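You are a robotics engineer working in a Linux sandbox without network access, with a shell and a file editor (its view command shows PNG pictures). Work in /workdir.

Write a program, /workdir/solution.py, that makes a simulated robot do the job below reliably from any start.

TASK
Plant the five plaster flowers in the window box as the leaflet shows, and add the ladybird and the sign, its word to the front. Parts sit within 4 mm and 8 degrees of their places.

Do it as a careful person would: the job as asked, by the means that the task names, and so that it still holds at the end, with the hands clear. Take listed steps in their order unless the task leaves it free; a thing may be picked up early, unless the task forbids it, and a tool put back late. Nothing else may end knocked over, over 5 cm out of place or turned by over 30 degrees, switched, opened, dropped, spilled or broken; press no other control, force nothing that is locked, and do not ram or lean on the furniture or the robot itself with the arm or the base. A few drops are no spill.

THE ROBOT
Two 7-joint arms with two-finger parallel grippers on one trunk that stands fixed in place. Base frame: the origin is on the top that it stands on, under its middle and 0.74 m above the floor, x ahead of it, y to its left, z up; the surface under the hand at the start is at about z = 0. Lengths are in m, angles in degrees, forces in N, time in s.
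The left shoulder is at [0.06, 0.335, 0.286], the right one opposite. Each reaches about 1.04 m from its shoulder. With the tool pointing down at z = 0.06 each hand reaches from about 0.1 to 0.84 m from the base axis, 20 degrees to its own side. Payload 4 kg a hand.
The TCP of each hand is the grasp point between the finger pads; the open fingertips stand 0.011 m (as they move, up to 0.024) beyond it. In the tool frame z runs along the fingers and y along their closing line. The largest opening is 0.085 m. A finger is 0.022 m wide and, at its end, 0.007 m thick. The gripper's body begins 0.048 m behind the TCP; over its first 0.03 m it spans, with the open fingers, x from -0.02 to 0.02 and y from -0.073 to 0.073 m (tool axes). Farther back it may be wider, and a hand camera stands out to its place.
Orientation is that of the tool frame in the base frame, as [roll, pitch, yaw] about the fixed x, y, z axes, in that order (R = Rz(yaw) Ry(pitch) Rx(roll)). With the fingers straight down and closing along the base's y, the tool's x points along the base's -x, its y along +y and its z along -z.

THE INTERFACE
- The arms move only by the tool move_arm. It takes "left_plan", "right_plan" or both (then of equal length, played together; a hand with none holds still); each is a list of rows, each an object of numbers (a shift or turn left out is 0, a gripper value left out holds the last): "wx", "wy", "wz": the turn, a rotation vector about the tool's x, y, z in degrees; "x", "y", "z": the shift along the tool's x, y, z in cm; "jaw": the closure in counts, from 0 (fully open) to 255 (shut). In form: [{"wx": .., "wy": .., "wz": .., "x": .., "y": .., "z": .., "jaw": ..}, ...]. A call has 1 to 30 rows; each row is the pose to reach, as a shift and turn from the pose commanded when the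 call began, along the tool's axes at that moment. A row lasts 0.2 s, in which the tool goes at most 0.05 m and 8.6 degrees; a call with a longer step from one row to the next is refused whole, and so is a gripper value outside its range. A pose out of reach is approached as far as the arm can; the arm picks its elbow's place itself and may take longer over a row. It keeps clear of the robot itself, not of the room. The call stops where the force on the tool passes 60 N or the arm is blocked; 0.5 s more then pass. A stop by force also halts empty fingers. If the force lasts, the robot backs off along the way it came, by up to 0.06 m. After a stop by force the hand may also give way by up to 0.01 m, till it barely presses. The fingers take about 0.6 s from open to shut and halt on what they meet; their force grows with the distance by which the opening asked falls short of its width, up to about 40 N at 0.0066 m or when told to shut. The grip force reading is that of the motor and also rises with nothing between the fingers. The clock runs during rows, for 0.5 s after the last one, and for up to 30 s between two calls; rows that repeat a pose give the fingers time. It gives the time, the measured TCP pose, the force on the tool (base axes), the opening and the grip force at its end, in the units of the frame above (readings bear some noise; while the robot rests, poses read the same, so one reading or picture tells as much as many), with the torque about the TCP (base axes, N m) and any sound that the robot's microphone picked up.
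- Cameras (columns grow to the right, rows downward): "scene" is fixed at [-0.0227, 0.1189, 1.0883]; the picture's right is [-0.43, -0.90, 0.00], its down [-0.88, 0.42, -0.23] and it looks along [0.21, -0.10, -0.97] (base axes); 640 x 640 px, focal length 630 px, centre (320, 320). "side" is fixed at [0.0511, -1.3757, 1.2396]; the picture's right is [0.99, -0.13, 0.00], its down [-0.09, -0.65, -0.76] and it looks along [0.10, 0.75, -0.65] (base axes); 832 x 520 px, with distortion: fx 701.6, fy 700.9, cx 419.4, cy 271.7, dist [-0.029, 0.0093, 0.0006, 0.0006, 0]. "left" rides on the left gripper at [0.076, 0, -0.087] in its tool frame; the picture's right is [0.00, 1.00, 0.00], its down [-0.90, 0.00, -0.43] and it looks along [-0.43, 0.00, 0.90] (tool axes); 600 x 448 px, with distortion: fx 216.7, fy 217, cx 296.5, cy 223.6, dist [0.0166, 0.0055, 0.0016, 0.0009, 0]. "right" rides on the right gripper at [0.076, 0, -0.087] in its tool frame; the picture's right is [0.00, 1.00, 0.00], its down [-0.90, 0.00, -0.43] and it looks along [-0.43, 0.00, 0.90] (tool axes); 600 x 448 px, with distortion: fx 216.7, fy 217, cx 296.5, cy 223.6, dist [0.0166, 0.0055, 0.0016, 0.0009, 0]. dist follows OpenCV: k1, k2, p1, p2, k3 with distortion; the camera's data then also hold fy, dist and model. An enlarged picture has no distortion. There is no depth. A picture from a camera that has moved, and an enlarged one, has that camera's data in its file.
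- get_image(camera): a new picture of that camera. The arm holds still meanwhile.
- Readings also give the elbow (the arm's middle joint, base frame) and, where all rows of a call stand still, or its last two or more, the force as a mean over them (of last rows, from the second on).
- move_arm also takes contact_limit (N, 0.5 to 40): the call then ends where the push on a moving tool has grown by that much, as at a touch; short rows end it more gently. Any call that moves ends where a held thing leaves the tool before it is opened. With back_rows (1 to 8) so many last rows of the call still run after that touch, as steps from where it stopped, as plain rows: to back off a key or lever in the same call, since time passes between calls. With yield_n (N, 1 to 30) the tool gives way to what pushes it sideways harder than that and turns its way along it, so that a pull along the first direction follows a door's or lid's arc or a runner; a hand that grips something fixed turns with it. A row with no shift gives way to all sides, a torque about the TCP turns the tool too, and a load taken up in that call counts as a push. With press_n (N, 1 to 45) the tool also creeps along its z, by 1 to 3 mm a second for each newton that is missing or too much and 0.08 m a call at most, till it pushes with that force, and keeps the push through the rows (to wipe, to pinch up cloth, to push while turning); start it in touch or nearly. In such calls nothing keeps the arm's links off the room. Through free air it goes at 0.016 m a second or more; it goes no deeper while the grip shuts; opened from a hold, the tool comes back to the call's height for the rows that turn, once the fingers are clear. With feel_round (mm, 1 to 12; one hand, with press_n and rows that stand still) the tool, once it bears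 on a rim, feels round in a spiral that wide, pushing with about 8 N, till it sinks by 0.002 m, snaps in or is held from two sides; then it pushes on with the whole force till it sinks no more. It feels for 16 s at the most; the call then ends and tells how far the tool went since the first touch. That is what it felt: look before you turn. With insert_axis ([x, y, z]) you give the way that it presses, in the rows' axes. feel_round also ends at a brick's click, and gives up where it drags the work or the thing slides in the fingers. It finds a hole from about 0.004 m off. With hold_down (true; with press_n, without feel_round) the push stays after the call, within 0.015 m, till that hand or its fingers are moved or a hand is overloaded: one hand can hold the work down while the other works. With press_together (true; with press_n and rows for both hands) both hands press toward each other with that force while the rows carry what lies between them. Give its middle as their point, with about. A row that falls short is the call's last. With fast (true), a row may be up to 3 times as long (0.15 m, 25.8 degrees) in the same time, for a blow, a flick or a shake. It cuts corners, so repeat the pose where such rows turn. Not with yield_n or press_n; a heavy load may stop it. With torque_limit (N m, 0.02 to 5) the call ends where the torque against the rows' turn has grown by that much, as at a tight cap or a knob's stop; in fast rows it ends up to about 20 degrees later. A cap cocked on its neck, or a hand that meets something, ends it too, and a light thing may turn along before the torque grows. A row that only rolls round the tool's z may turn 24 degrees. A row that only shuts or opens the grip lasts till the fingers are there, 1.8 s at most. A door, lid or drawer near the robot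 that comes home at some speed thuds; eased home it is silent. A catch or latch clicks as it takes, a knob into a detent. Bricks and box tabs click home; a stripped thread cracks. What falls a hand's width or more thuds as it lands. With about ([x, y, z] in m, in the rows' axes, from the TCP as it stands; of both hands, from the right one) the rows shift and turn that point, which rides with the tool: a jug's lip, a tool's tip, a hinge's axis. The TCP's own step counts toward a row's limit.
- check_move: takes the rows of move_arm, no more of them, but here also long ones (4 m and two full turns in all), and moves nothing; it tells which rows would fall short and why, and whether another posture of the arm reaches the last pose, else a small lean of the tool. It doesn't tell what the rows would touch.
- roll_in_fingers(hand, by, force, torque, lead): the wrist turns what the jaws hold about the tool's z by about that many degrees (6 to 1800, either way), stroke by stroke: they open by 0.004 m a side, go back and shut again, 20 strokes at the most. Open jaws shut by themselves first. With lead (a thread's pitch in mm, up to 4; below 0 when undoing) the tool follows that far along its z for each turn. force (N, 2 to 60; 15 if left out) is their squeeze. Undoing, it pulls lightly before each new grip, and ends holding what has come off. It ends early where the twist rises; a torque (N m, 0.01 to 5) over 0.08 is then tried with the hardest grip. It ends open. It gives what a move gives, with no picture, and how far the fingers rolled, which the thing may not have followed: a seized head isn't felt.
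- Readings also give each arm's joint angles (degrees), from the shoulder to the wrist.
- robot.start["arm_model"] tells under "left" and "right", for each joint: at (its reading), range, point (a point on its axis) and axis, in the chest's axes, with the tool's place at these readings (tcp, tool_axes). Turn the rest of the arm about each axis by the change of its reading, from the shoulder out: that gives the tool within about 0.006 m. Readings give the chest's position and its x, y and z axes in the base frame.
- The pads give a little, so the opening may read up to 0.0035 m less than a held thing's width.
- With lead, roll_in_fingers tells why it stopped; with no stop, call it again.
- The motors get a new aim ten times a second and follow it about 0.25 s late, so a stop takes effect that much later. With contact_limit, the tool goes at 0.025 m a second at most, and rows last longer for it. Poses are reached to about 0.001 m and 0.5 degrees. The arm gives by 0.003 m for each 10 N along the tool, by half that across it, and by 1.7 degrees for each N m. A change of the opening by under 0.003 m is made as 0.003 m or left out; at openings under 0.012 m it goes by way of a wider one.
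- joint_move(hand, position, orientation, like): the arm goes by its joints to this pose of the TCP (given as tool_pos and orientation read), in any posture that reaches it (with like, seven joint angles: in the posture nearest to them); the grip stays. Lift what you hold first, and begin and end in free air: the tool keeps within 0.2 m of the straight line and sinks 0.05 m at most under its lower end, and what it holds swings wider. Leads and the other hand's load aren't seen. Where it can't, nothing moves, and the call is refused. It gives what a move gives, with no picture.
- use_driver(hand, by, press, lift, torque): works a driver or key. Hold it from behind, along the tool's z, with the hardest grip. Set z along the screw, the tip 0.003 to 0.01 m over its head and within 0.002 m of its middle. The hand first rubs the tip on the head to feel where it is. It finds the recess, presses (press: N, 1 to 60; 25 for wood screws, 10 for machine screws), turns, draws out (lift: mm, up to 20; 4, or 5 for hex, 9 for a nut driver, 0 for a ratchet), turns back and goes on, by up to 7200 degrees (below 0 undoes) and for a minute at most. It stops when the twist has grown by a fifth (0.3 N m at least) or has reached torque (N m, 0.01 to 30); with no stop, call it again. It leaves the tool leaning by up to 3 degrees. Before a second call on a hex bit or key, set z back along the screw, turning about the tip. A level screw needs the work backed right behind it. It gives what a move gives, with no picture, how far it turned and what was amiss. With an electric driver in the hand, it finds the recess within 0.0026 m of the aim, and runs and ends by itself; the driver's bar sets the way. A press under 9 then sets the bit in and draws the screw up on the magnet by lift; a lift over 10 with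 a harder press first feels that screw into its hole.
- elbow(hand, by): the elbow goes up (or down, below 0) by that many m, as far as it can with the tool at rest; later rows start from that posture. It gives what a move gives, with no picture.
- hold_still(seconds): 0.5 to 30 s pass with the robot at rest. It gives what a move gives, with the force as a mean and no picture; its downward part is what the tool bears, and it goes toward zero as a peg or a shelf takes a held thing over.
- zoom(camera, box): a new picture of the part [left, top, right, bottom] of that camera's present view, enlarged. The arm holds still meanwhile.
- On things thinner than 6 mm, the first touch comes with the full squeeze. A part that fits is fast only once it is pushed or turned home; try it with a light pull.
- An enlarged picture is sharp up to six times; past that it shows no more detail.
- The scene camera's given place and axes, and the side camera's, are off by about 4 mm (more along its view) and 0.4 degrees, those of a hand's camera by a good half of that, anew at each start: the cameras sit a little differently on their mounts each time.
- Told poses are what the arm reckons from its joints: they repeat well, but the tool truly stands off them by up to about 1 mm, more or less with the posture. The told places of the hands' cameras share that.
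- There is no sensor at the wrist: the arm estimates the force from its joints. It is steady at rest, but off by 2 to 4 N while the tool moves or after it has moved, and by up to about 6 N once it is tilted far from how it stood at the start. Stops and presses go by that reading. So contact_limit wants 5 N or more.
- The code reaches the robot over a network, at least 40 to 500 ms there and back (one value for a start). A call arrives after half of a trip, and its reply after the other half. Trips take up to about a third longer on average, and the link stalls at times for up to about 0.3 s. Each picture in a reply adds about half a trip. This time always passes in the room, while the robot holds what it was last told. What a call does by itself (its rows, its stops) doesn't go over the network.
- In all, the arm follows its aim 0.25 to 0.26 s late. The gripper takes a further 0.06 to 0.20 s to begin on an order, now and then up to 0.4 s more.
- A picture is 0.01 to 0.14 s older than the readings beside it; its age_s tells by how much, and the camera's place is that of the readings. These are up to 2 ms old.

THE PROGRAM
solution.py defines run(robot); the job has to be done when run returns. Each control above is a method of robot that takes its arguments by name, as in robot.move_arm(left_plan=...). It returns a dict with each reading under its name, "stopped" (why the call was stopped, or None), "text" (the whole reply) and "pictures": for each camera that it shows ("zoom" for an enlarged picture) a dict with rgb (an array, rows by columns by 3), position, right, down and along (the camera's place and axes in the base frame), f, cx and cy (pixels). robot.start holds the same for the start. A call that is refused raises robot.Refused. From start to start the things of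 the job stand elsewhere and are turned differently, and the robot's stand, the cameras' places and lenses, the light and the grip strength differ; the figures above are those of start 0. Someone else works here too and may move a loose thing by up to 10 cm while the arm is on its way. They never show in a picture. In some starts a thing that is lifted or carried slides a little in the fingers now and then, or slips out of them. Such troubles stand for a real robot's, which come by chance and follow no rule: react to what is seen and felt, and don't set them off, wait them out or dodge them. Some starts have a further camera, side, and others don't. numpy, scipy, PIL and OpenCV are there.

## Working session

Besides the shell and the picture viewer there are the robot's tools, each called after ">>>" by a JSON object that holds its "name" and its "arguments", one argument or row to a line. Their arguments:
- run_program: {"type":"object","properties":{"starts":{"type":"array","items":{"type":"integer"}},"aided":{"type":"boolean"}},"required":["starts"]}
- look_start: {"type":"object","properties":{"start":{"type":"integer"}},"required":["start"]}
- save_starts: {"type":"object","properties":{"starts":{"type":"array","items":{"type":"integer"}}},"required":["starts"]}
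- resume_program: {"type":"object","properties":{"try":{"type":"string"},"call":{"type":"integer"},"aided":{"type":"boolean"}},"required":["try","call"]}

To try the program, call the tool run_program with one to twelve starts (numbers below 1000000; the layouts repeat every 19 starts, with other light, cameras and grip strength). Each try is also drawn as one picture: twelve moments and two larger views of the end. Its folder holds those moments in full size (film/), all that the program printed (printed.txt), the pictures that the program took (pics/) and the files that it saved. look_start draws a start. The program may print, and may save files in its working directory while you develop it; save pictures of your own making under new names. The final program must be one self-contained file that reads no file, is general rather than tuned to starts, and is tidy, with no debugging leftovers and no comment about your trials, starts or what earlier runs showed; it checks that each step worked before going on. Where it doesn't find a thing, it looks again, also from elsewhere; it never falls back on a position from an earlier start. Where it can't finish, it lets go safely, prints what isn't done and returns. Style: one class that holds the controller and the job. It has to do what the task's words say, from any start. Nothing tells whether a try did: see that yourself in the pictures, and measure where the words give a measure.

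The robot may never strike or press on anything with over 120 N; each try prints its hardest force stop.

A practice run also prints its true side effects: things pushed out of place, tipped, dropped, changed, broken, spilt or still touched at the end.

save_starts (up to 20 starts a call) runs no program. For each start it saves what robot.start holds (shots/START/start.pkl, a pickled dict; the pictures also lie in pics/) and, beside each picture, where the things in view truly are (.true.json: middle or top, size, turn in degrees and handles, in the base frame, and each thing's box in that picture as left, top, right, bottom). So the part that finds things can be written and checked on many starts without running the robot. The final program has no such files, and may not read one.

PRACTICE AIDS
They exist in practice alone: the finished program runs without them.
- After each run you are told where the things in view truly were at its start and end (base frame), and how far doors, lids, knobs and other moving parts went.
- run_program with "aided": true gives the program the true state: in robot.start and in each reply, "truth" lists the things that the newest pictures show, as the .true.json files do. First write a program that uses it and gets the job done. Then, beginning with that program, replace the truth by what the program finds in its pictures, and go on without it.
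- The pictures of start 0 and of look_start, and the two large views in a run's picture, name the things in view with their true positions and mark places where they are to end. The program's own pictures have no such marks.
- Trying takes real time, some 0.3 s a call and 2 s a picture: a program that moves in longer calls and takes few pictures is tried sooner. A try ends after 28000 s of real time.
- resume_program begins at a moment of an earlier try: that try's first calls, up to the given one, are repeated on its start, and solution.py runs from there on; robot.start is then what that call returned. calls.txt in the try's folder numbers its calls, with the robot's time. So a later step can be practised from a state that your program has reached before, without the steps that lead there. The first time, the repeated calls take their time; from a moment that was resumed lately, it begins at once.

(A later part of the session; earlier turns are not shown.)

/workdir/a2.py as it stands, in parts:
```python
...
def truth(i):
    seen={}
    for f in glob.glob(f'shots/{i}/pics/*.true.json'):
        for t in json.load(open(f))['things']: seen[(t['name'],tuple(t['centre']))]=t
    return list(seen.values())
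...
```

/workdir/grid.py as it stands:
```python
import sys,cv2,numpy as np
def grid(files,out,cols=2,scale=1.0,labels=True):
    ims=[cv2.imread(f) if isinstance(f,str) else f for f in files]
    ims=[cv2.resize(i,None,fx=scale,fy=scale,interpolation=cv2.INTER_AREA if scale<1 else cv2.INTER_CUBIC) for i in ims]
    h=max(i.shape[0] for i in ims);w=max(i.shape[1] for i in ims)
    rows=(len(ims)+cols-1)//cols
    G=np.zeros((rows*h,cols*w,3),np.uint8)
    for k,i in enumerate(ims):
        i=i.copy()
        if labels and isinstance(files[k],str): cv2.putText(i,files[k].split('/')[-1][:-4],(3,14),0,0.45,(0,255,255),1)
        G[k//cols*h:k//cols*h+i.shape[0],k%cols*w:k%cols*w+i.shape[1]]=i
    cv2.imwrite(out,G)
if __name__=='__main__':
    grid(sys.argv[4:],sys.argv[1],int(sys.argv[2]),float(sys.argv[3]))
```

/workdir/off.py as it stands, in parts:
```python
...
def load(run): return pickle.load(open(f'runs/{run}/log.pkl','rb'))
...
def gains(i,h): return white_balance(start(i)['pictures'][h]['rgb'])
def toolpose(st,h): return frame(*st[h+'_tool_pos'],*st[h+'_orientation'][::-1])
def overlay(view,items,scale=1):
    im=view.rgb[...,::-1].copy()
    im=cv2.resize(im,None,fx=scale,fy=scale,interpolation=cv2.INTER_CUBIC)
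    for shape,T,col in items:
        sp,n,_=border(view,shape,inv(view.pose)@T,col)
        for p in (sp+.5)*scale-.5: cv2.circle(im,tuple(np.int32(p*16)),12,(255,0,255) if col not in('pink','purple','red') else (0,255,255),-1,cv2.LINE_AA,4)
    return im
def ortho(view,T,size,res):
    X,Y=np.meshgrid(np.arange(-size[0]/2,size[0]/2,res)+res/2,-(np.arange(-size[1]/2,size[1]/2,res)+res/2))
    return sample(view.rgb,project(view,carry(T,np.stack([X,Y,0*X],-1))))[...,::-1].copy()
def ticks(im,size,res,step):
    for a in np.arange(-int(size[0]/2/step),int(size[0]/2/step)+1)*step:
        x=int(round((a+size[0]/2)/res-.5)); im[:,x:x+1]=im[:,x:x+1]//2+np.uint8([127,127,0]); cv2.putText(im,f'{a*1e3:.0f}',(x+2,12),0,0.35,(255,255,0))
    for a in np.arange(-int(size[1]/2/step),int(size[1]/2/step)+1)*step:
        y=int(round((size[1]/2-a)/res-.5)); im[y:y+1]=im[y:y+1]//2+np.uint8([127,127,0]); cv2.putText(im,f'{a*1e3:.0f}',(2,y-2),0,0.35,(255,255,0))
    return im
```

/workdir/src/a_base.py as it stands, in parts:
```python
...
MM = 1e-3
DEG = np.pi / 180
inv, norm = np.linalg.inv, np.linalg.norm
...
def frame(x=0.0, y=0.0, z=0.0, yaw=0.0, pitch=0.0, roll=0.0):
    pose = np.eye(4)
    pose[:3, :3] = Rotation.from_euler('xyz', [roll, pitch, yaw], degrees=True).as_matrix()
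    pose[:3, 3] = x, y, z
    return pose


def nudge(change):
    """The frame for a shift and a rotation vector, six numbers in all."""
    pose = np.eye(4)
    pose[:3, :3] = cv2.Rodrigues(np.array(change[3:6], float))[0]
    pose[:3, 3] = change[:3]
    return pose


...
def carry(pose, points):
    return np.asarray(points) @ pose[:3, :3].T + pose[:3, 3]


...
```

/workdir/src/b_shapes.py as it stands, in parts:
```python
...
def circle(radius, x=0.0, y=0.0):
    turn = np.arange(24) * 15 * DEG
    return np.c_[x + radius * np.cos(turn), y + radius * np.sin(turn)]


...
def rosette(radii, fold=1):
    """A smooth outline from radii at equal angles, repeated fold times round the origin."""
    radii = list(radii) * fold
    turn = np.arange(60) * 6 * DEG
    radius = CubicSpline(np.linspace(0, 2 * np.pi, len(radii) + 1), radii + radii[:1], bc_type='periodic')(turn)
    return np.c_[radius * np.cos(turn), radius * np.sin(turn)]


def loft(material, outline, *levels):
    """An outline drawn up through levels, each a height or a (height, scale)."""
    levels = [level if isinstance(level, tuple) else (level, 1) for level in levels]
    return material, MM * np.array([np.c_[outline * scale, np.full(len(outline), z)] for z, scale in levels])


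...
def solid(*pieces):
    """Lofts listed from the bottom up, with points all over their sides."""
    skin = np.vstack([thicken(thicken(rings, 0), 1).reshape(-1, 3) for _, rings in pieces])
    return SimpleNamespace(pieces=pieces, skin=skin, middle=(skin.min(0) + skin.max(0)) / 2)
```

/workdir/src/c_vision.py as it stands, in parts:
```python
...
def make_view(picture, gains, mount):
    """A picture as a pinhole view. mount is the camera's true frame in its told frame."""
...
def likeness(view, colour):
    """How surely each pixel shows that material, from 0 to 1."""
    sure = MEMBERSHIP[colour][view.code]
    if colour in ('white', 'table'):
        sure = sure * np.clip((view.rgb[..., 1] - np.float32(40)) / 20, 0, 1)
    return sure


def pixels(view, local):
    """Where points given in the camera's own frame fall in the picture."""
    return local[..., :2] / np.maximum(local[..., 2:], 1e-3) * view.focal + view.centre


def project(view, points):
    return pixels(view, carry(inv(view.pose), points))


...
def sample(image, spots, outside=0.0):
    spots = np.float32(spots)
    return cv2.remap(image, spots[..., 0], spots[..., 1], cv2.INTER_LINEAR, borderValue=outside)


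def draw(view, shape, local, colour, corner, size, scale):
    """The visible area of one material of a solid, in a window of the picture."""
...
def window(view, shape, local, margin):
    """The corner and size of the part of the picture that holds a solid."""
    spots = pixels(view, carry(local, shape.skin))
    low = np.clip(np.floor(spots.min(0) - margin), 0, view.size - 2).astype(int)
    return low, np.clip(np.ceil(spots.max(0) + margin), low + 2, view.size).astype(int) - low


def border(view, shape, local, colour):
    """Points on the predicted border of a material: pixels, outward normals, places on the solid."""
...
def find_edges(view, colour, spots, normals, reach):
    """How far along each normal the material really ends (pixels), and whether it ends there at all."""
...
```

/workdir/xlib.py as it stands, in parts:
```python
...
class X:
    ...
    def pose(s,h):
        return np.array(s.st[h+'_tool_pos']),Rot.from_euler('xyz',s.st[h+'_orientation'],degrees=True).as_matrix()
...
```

View /workdir/v/a.png

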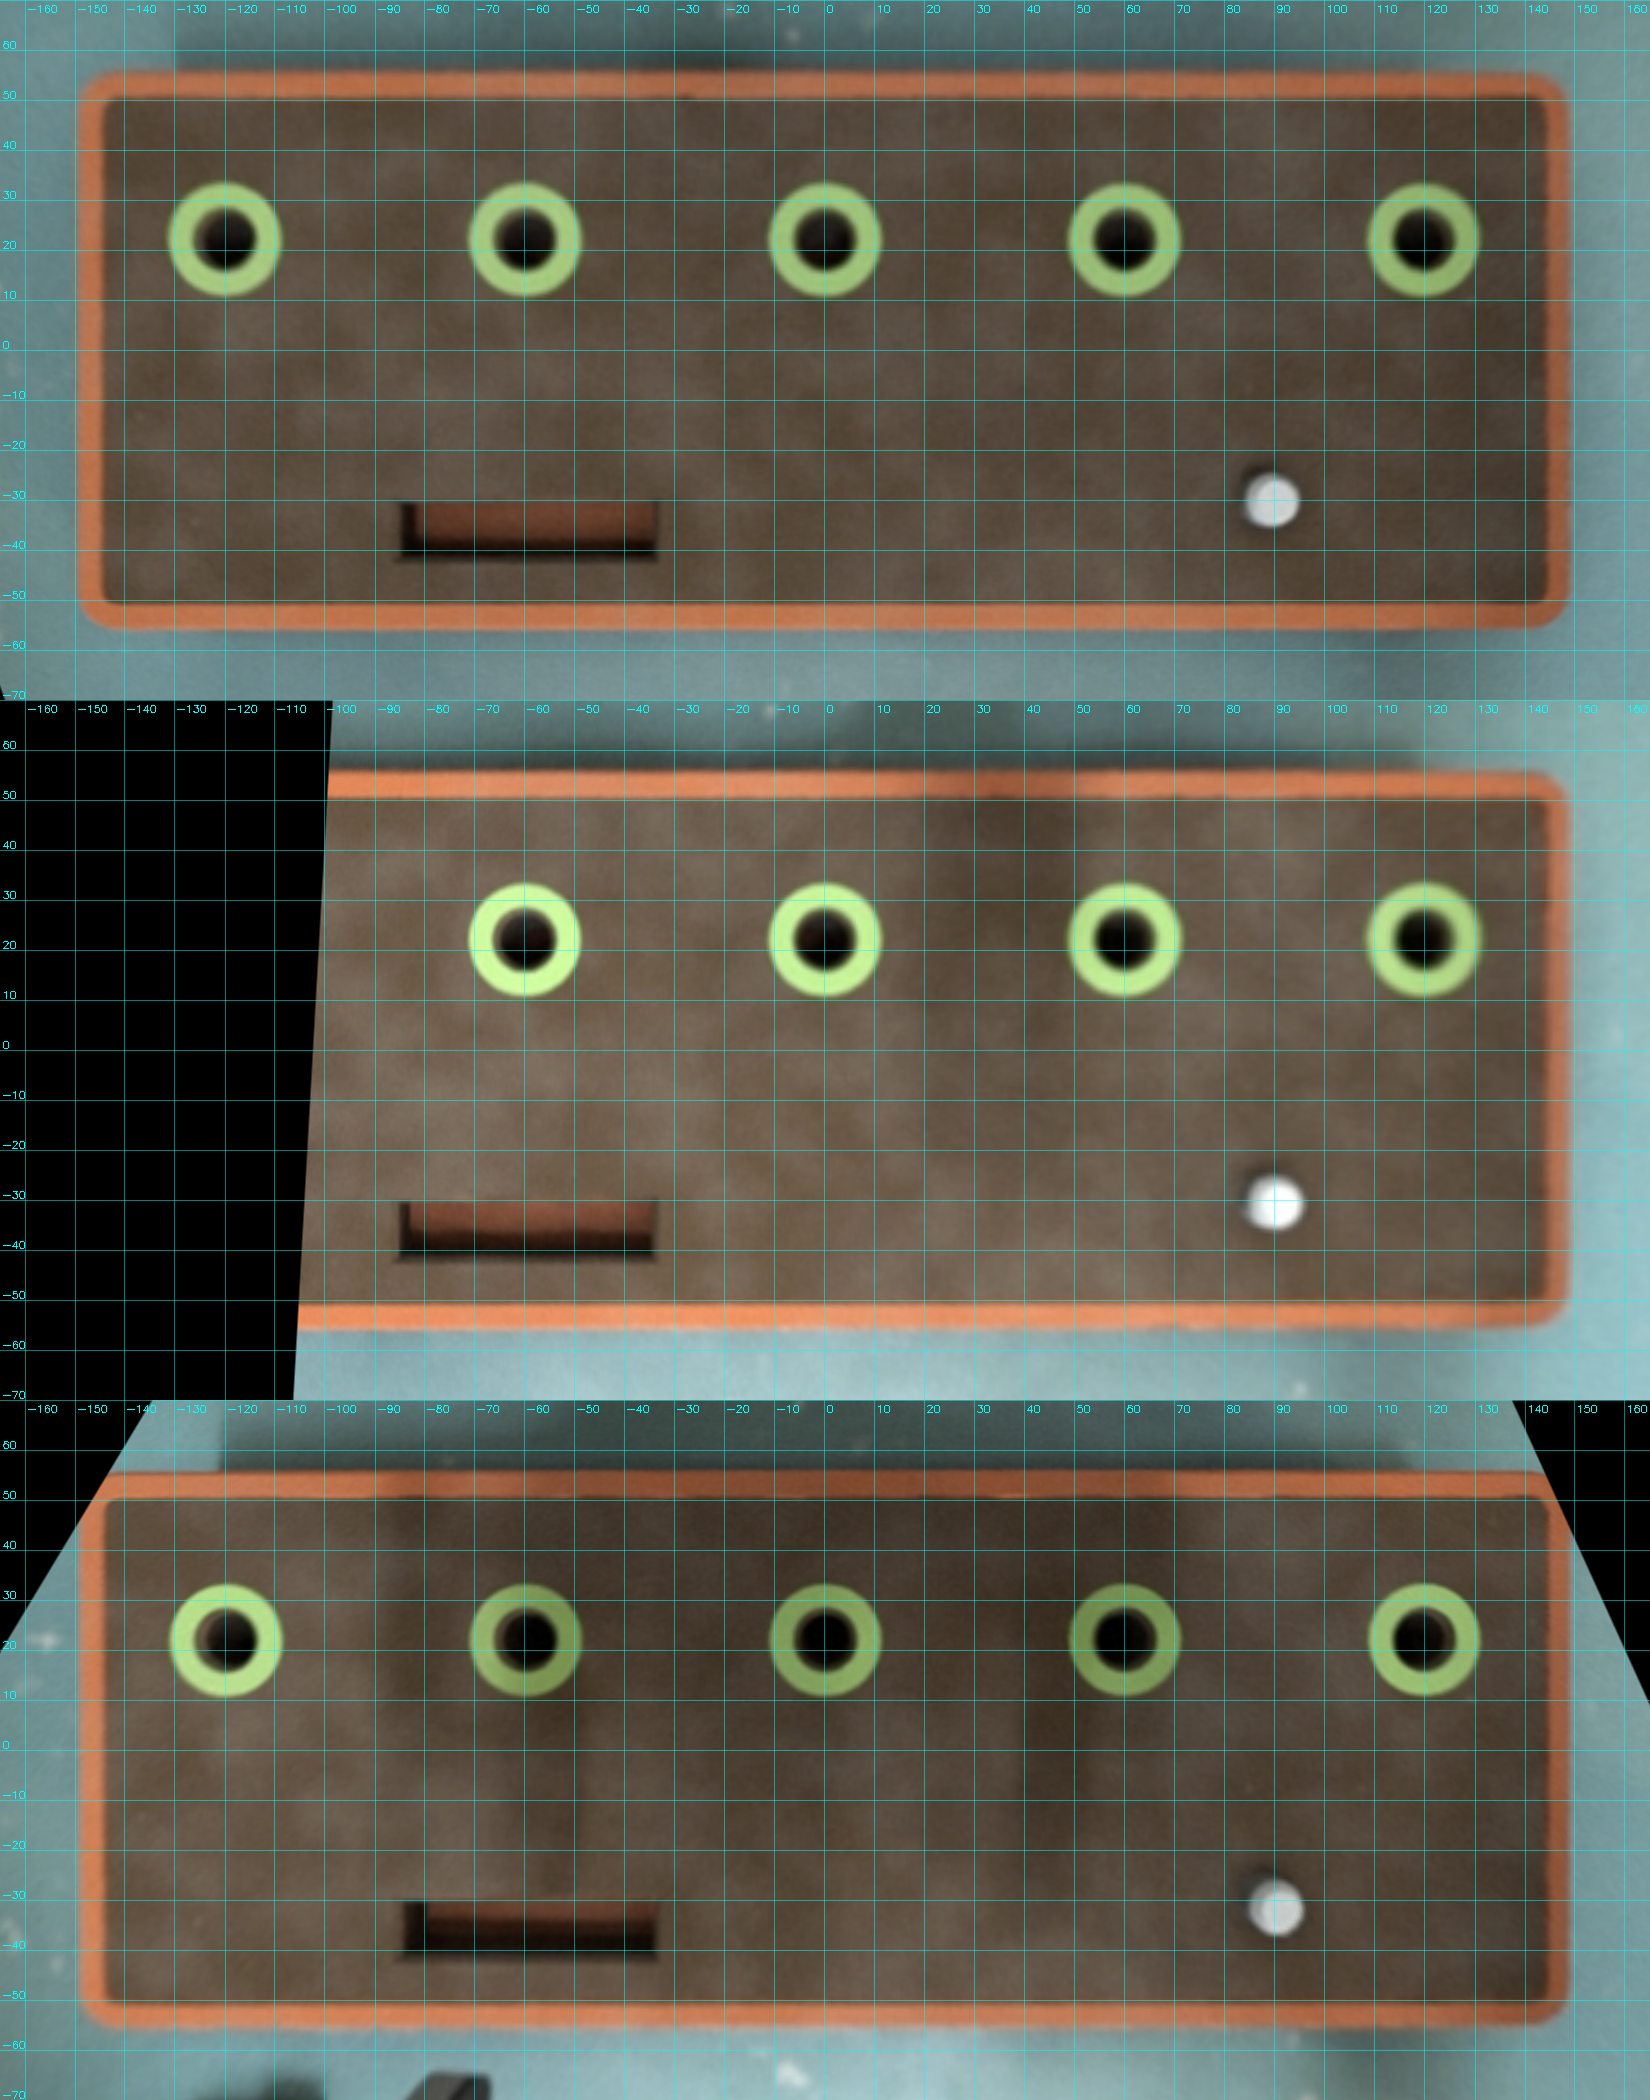

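View /workdir/v/b.png

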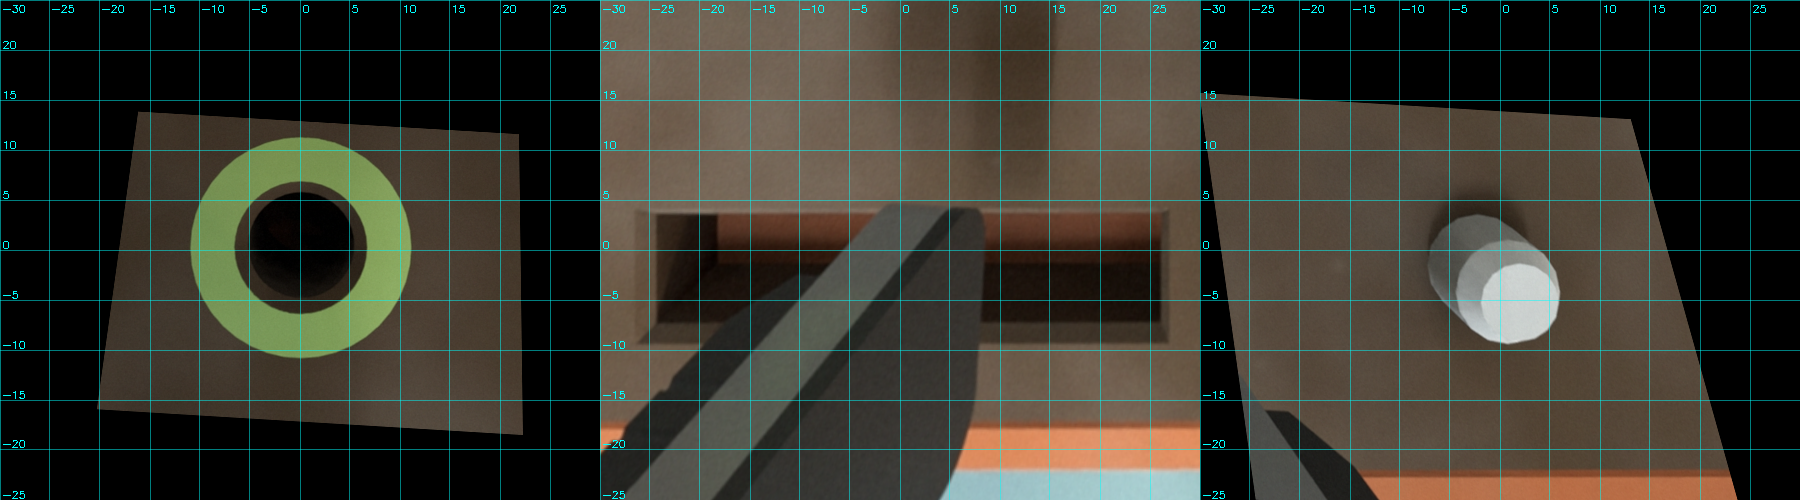

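```bash
cd /workdir; cat > m3.py <<'E'
from off import *
from a2 import truth
cal=pickle.load(open('cal.pkl','rb'))
# top views + side views rectified in the part's frame
ims=[]
L=load('004_start6'); M,_=cal[6,'right']
for n in('yellow','purple','red','blue'):
    t=[t for t in truth(6) if t['name'].startswith(n)][0]; print(t)
    l=[l for l in L if l['tag']==n][0]; v=make_view(l['pic'],gains(6,'right'),M)
    T=frame(*t['centre'][:2],0.02,t['yaw']); print(carry(inv(T),v.pose[:3,3]))
    ims.append(ticks(ortho(v,T,(.06,.06),.00015),(.06,.06),.00015,.005))
L=load('006_start14'); M,_=cal[14,'right']
for l in L:
    if l['tag'].endswith(('side','under')) and not l['tag'].startswith('yellow'):
        v=make_view(l['pic'],gains(14,'right'),M); T=toolpose(l['st'],'left'); c=carry(inv(T),v.pose[:3,3]); print(l['tag'],c,l['st']['left_width'])
        k=np.abs(c).argmax()
        if k==2: P=T@frame(z=0.022)
        elif k==0: P=T@frame(z=0.018)@frame(yaw=90,roll=-90)
        else: P=T@frame(z=0.018)@frame(roll=-90)
        if not l['tag'].startswith(('stem','sign')): ims.append(ticks(ortho(v,P,(.06,.06),.00015),(.06,.06),.00015,.005))
grid(ims,'v/a.png',4)
E
python3 m3.py
```

```text
{'name': 'yellow daisy head', 'centre': [0.155, 0.036, 0.011], 'size': [0.042, 0.039, 0.023], 'yaw': -17.0, 'tilt': 0, 'foot_top_z': [0.0, 0.023]}
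[0.0005 0.0006 0.1545]
{'name': 'purple bud head', 'centre': [0.408, -0.195, 0.012], 'size': [0.04, 0.044, 0.024], 'yaw': 173.0, 'tilt': 0, 'foot_top_z': [0.0, 0.024], 'box': [62, 144, 97, 170]}
[-0.0022  0.0009  0.1543]
{'name': 'red rose head', 'centre': [0.22, -0.178, 0.012], 'size': [0.04, 0.039, 0.024], 'yaw': 139.0, 'tilt': 0, 'foot_top_z': [0.0, 0.024], 'box': [4, -12, 54, 33]}
[-0.001  -0.0018  0.1534]
{'name': 'blue star flower head', 'centre': [0.471, -0.316, 0.011], 'size': [0.041, 0.039, 0.022], 'yaw': 57.0, 'tilt': 0, 'foot_top_z': [0.0, 0.023], 'box': [11, 182, 45, 204]}
[ 0.0007 -0.0023  0.1539]
stem_side [0.2149 0.0009 0.0598] 0.01
stem_side [0.0005 0.2152 0.0579] 0.01
stem_side [0.0005 0.2152 0.0579] 0.01
stem_side [0.0005 0.2152 0.0579] 0.01
sign_side [0.2155 0.0015 0.0235] 0.01
sign_side [-0.      0.2147  0.0244] 0.01
sign_under [0.0277 0.0025 0.2355] 0.01
leaf_side [0.2154 0.0017 0.0234] 0.0208
leaf_side [-0.0021  0.2152  0.0228] 0.0208
leaf_under [0.0271 0.0019 0.235 ] 0.0208
purple_side [ 0.2152 -0.0002  0.0236] 0.0405
purple_side [0.0012 0.2151 0.0227] 0.0405
purple_under [0.0271 0.0007 0.2355] 0.0405
red_side [0.2147 0.0001 0.0236] 0.0389
red_side [0.0003 0.2152 0.0237] 0.0389
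red_under [0.027  0.0009 0.2355] 0.0389
blue_side [ 0.2144 -0.0003  0.0238] 0.0389
blue_side [0.0008 0.2148 0.0243] 0.0389
blue_under [0.0272 0.0013 0.2345] 0.0389
lady_side [0.2161 0.001  0.0216] 0.0308
lady_side [-0.0006  0.2142  0.0214] 0.0308
lady_under [0.0273 0.0011 0.235 ] 0.0308
```

View /workdir/v/a.png

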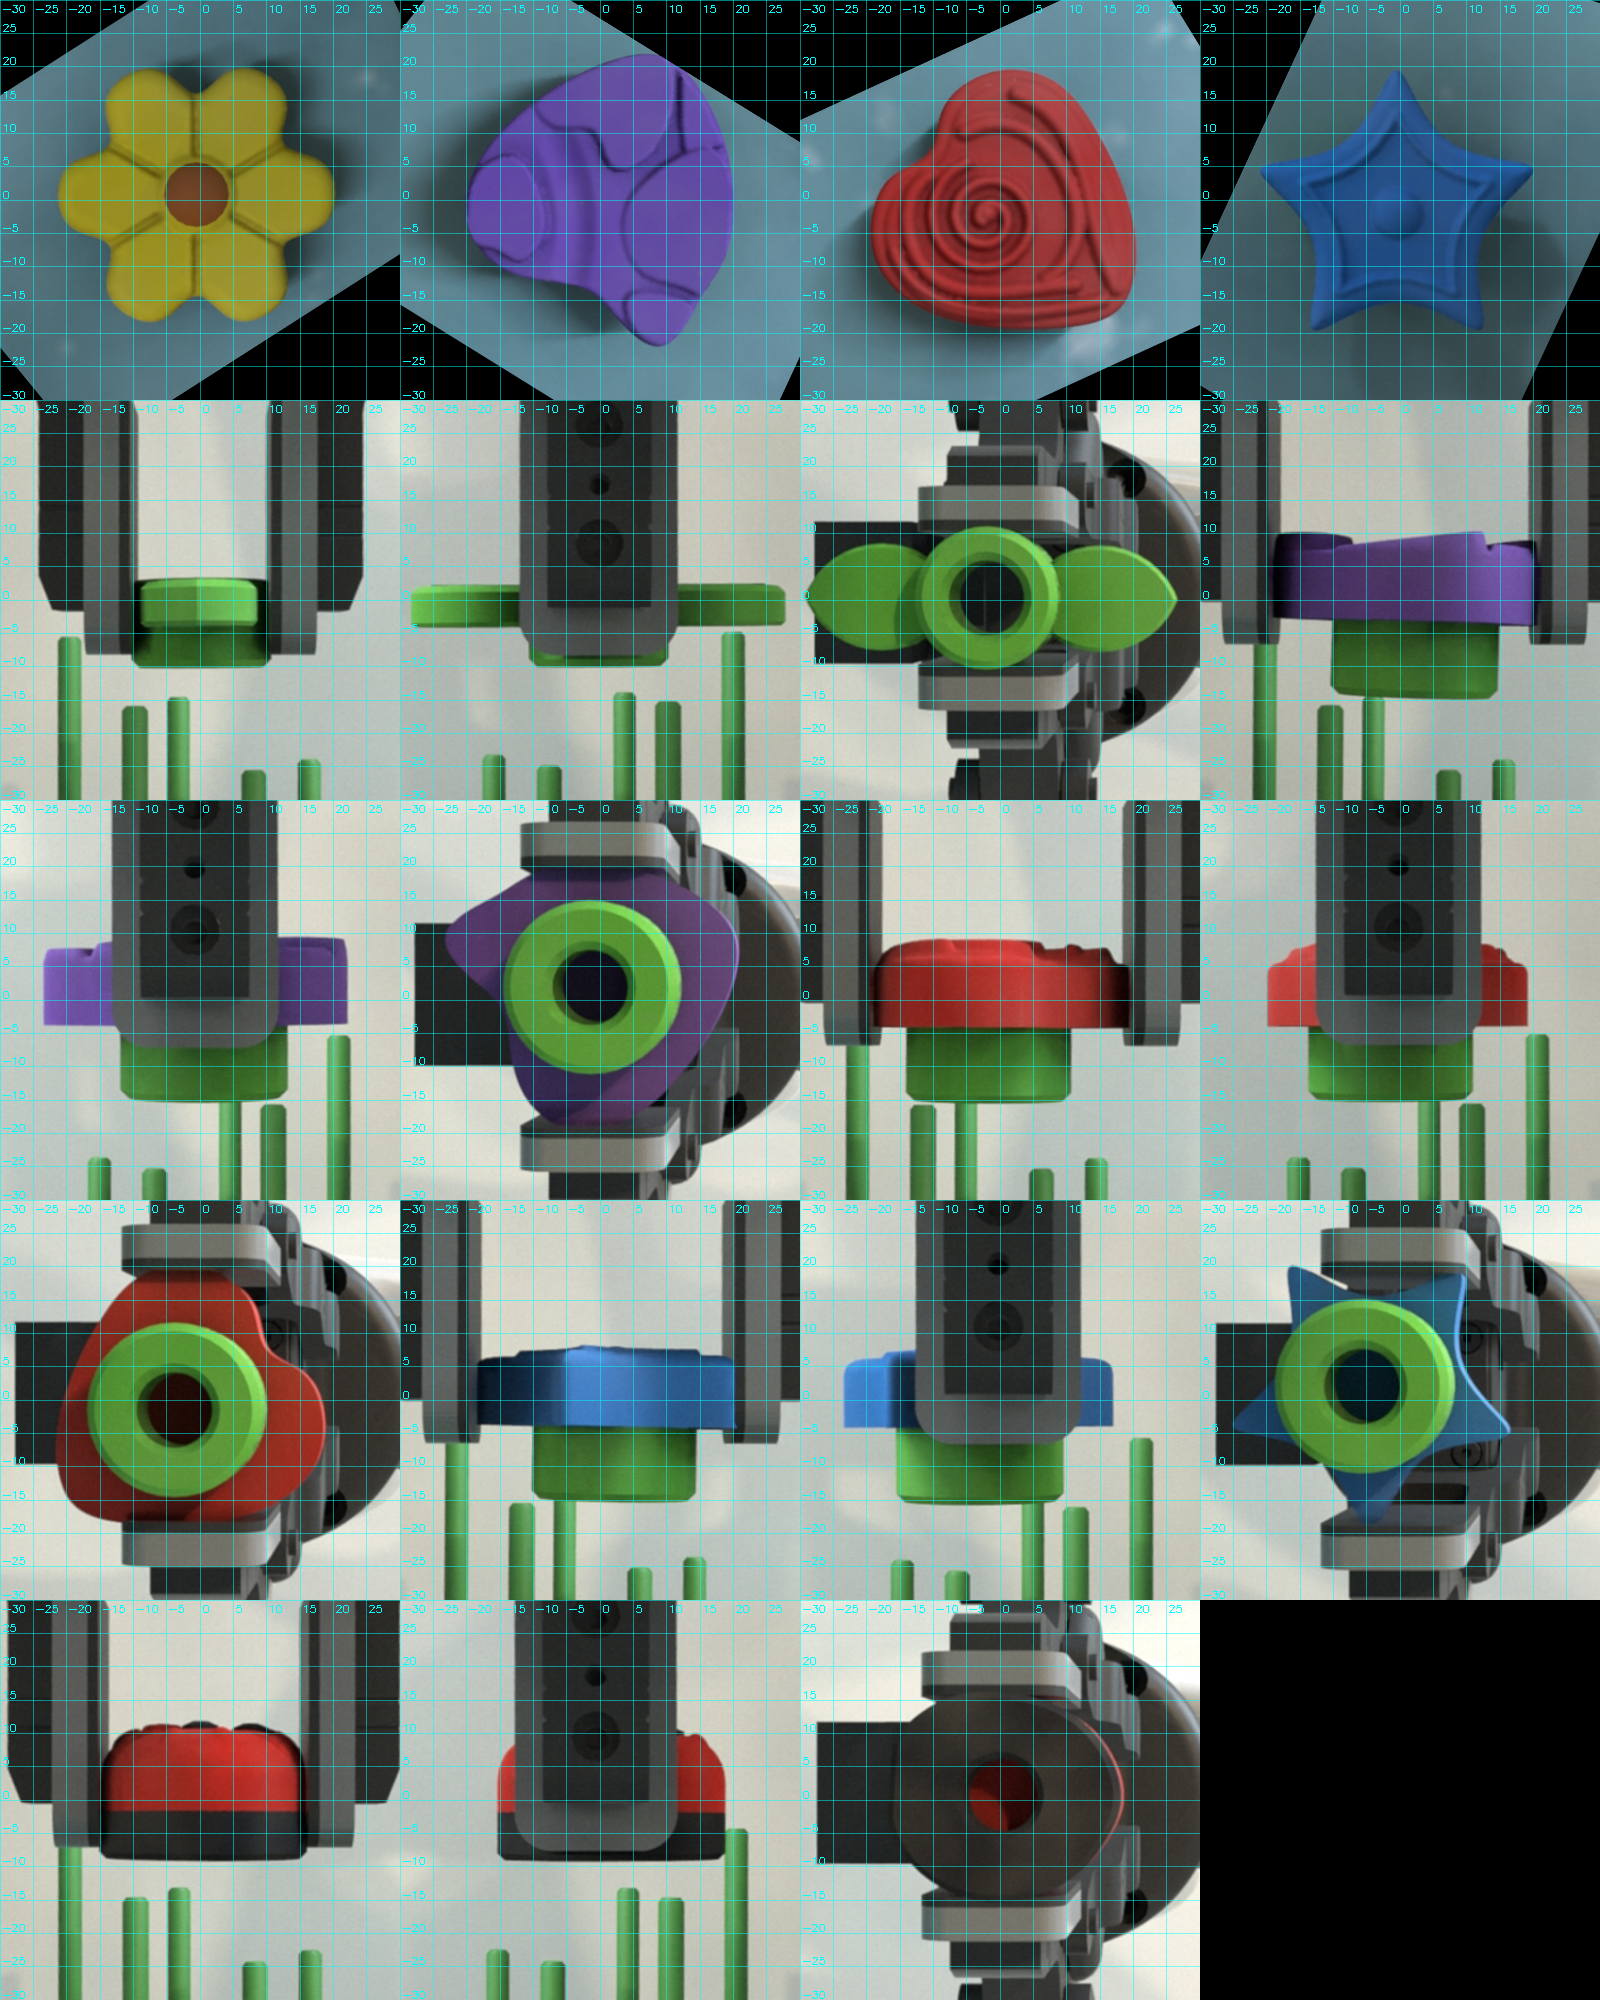

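```bash
cd /workdir; cat > m4.py <<'E'
from off import *
from a2 import truth
import sys,time
cal=pickle.load(open('cal.pkl','rb'))
L6=load('004_start6'); L5=load('005_start14'); LH=load('006_start14')
def head(col,radii,fold,z1,z2,s):
    return solid(loft('green',circle(12.4),(0,.92),1,11),loft(col,rosette(radii,fold),11,z1,(z2,s)))
def init_radii(v,T,col,n,fold,z):
    a=np.arange(n*fold)*2*np.pi/(n*fold); r=np.arange(8,26,.1)
    P=np.stack([np.cos(a)[:,None]*r,np.sin(a)[:,None]*r,np.full((len(a),len(r)),z)],-1)*MM
    m=sample(likeness(v,col),project(v,carry(T,P)))>.5
    return np.median(np.array([r[np.nonzero(k)[0].max()] for k in m]).reshape(fold,n),0)
def bundle(make,p,ps,obs,its=6):
    """obs: list of dict(view,T,cols,spread,w)"""
    p=np.array(p,float); p0=p.copy(); ps=np.array(ps,float)
    for o in obs: o['x']=np.zeros(6)
    for it in range(its):
        reach=[3,2,1.5,1,.8,.8,.8,.8][it]*MM
        S=make(p); Sd=[make(p+0.3*np.eye(len(p))[k]*np.minimum(ps[k],1)) for k in range(len(p))]
        n=len(p)+6*len(obs); H=np.zeros((n,n)); g=np.zeros(n); rep=[]
        for j,o in enumerate(obs):
            v=o['view']; loc=inv(v.pose)@o['T']@nudge(o['x'])
            for col in o['cols']:
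                sp,nr,an=border(v,S,loc,col)
                if len(sp)<5: continue
                gr=carry(loc,an)[:,2]/v.focal
                sh,f=find_edges(v,col,sp,nr,reach/np.median(gr)); sp,nr,an,gr,sh=sp[f],nr[f],an[f],gr[f],sh[f]
                miss=-sh*gr; J=np.zeros((len(sp),n))
                for k in range(len(p)):
                    s2,n2,_=border(v,Sd[k],loc,col); d,i=cKDTree(s2).query(sp)
                    J[:,k]=np.clip(((s2[i]-sp)*(nr+n2[i])/2).sum(1)*gr,-1e-3,1e-3)/(0.3*min(ps[k],1))
                for k in range(6):
                    d=np.eye(6)[k]*1e-5
                    J[:,len(p)+6*j+k]=((pixels(v,carry(inv(v.pose)@o['T']@nudge(o['x']+d),an))-pixels(v,carry(loc,an)))*nr).sum(1)*gr/1e-5
                w=1/(1+(miss/max(reach/3,.25*MM))**2)**2/(.15*MM)**2*min(1,100/max(len(sp),1))*o.get('w',1)
                H+=(J.T*w)@J; g+=(J.T*w)@miss; rep.append(f'{np.median(abs(miss))*1e3:.2f}/{f.mean():.2f}')
        sg=np.r_[ps,np.concatenate([o['spread'] for o in obs])]; x=np.r_[p-p0,np.concatenate([o['x'] for o in obs])]
        d=-np.linalg.solve(H+np.diag(1/sg**2),g+x/sg**2); p+=d[:len(p)]
        for j,o in enumerate(obs): o['x']=o['x']+d[len(p)+6*j:][:6]
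    print(' '.join(rep)); print('p',p.round(2).tolist())
    for o in obs: print('   ',o['tag'],o['x'][:3]*1e3,o['x'][3:]/DEG)
    return p,make(p)
def held(l,h,cam,yaw,zb,dx=0,dy=0):
    v=make_view(l['pic'],gains(14,cam),cal[14,cam][0]); T=toolpose(l['st'],h)@frame(dx,dy,zb)@frame(roll=180)@frame(yaw=yaw)
    return v,T
def bestyaw(v,T,S,col):
    out=[]
    for yaw in range(0,360,10):
        Ty=T@frame(yaw=yaw); c,s=window(v,S,inv(v.pose)@Ty,30); m=draw(v,S,inv(v.pose)@Ty,col,c,s,1)>0; k=likeness(v,col)[c[1]:c[1]+s[1],c[0]:c[0]+s[0]]>.5
        out.append(((m&k).sum()/(m|k).sum(),yaw))
    return T@frame(yaw=max(out)[1])
if __name__=='__main__':
  res={}; ims=[]
  for n,N,fold,off in (('yellow',5,6,(0,0)),('blue',12,5,(0,-2)),('red',30,1,(-1.5,-1.5)),('purple',30,1,(2,0))):
    t=[t for t in truth(6) if t['name'].startswith(n)][0]
    V6=[make_view(l['pic'],gains(6,'right'),cal[6,'right'][0]) for l in L6 if l['tag']==n]
    T=frame(*t['centre'][:2],0,t['yaw'])@frame(off[0]*MM,off[1]*MM)
    if n=='yellow': N=10
    r0=init_radii(V6[0],T,n,N,fold,20)
    if n=='yellow': sym=lambda r:np.r_[r[:6],r[4:0:-1]]; r0=(r0+np.roll(r0[::-1],1))[:6]/2
    elif n=='blue':
        idx=[abs((k-3+6)%12-6) for k in range(12)]; sym=lambda r:np.array(r)[idx]; r0=np.array([np.mean(r0[np.array(idx)==k]) for k in range(7)])
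    else: sym=lambda r:r
    make=lambda p:head(n,sym(p[3:]),fold,p[0],p[1],p[2]/20)
    p=np.r_[20,22.5,17.5,r0]; ps=np.r_[2,2,2,np.full(len(r0),2.)]
    obs=[dict(view=v,T=T,cols=[n],spread=[.002,.002,.0003,.002,.002,.01],tag='table') for v in V6]
    if n!='yellow':
        for l in LH:
            if l['tag'] in(n+'_under',n+'_side'):
                v,Th=held(l,'left','right',0,.0325); 
                if l['tag'].endswith('under'):
                    Th=Th@frame(*{'blue':(-.004,-.002),'red':(-.003,.0015),'purple':(-.001,-.002)}[n])
                    Th=bestyaw(v,Th,make(p),n)
                    obs.append(dict(view=v,T=Th,cols=[n,'green'],spread=[.004,.004,.001,.02,.02,.2],tag=l['tag'],w=2))
    p,S=bundle(make,p,ps,obs,8); res[n]=p
    print(n,'full',sym(p[3:]).round(1).tolist())
    for o in obs[-4:]: ims.append(overlay(o['view'],[(S,o['T']@nudge(o['x']),c) for c in o['cols']]))
  pickle.dump(res,open('heads.pkl','wb')); grid(ims,'v/a.png',4,0.75)
E
time python3 m4.py
```

```text
0.03/1.00 0.04/1.00 0.04/1.00 0.05/1.00 0.04/1.00 0.03/1.00 0.04/1.00
p [19.02, 21.72, 16.86, 20.95, 20.77, 20.15, 18.32, 15.99, 15.05]
    table [-0.4807  0.7762 -0.0534] [ 0.0016 -0.0045  0.3363]
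    table [ 0.0888  0.8363 -0.1144] [-0.002   0.0287  0.3305]
    table [ 0.0342  0.6968 -0.0507] [-0.0221  0.0313  0.3569]
    table [-0.547   0.9071 -0.1837] [-0.0206  0.0043  0.3814]
    table [-0.8076  0.5437 -0.1918] [ 0.0042 -0.0071  0.3548]
    table [-0.6615  0.1656 -0.1118] [ 0.0195 -0.0124  0.3676]
    table [-0.5119  0.6788 -0.3242] [-0.0046 -0.003   0.3192]
yellow full [21.0, 20.8, 20.2, 18.3, 16.0, 15.0, 16.0, 18.3, 20.2, 20.8]
0.03/1.00 0.04/1.00 0.05/1.00 0.04/1.00 0.06/1.00 0.04/1.00 0.04/1.00 0.06/0.98 0.04/1.00
p [20.0, 21.34, 18.53, 21.74, 19.24, 16.47, 14.98, 14.0, 13.48, 13.32]
    table [-0.4816 -0.0187  0.3151] [-0.001  -0.0061  0.1297]
    table [-1.0975  0.0804 -0.2739] [-0.0307 -0.0028 -0.0365]
    table [-0.8632  0.0135 -0.2216] [-0.0069 -0.038  -0.0613]
    table [-0.457   0.0019 -0.4225] [0.017  0.0167 0.1034]
    table [-0.4068  0.3507 -0.232 ] [-0.0381  0.0202  0.2716]
    table [-0.4957  0.5605 -0.4134] [ 0.0001 -0.0328  0.2329]
    table [-0.6596  0.3318 -0.2031] [-0.0143  0.0269  0.0105]
    blue_under [ 0.1043  0.1758 -2.3721] [ 0.9247  0.1957 -0.2432]
blue full [15.0, 16.5, 19.2, 21.7, 19.2, 16.5, 15.0, 14.0, 13.5, 13.3, 13.5, 14.0]
0.03/1.00 0.02/1.00 0.03/1.00 0.03/1.00 0.03/1.00 0.03/1.00 0.02/1.00 0.11/0.75 0.05/1.00
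p [19.51, 20.9, 18.56, 20.57, 19.74, 19.33, 19.5, 20.21, 21.19, 21.47, 21.12, 20.08, 18.56, 15.94, 13.26, 13.06, 14.87, 16.99, 17.97, 18.78, 19.21, 19.14, 18.61, 18.01, 17.62, 17.54, 17.93, 18.86, 20.47, 22.86, 24.31, 23.3, 21.93]
    table [0.4278 0.0447 0.0071] [-0.     -0.0016  0.1404]
    table [-0.0451  0.3186 -0.1396] [-0.0074 -0.006   0.1509]
    table [ 0.1255  0.2683 -0.0604] [ 0.0134 -0.0243  0.1494]
    table [ 0.4463 -0.0666 -0.383 ] [ 0.0385 -0.0022  0.0539]
    table [ 0.506   0.2384 -0.1168] [ 0.0143 -0.0081  0.074 ]
    table [ 0.8558  0.2625 -0.2562] [ 0.0054 -0.0172  0.0338]
    table [ 0.472   0.2509 -0.104 ] [-0.002  -0.0166  0.1952]
    red_under [ 0.7087  0.549  -1.7052] [ 0.4775 -1.1996 -4.1499]
red full [20.6, 19.7, 19.3, 19.5, 20.2, 21.2, 21.5, 21.1, 20.1, 18.6, 15.9, 13.3, 13.1, 14.9, 17.0, 18.0, 18.8, 19.2, 19.1, 18.6, 18.0, 17.6, 17.5, 17.9, 18.9, 20.5, 22.9, 24.3, 23.3, 21.9]
0.04/1.00 0.06/1.00 0.06/1.00 0.07/1.00 0.06/1.00 0.06/1.00 0.04/1.00 0.10/1.00 0.10/1.00
p [20.75, 22.5, 17.5, 18.03, 18.03, 18.43, 19.15, 20.22, 21.5, 22.16, 21.07, 19.68, 18.75, 18.25, 18.26, 18.77, 19.65, 20.93, 21.86, 22.08, 21.15, 19.17, 16.86, 14.9, 14.36, 15.44, 19.76, 23.69, 22.04, 20.0, 19.31, 18.97, 18.32]
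    table [-0.0939  0.5855  0.0773] [ 0.0029  0.0013 -0.2982]
    table [ 0.0504  1.3481 -0.2116] [ 0.0163 -0.0509 -0.5191]
    table [-0.2784  0.8729 -0.0613] [-0.0393 -0.0118 -0.2922]
    table [-0.2365  0.5838  0.1647] [ 0.0063 -0.0128 -0.2045]
    table [ 0.1139  0.3381 -0.0877] [ 0.0039  0.0359 -0.112 ]
    table [0.6034 0.6468 0.196 ] [ 0.0029 -0.0327 -0.0101]
    table [ 0.438   0.8044 -0.3818] [ 0.003   0.011  -0.2817]
    purple_under [-0.1422  1.4417 -2.3004] [3.6483 1.1239 0.1091]
purple full [18.0, 18.0, 18.4, 19.1, 20.2, 21.5, 22.2, 21.1, 19.7, 18.7, 18.2, 18.3, 18.8, 19.7, 20.9, 21.9, 22.1, 21.1, 19.2, 16.9, 14.9, 14.4, 15.4, 19.8, 23.7, 22.0, 20.0, 19.3, 19.0, 18.3]
real	0m13.697s
user	0m24.010s
sys	0m0.428s
```

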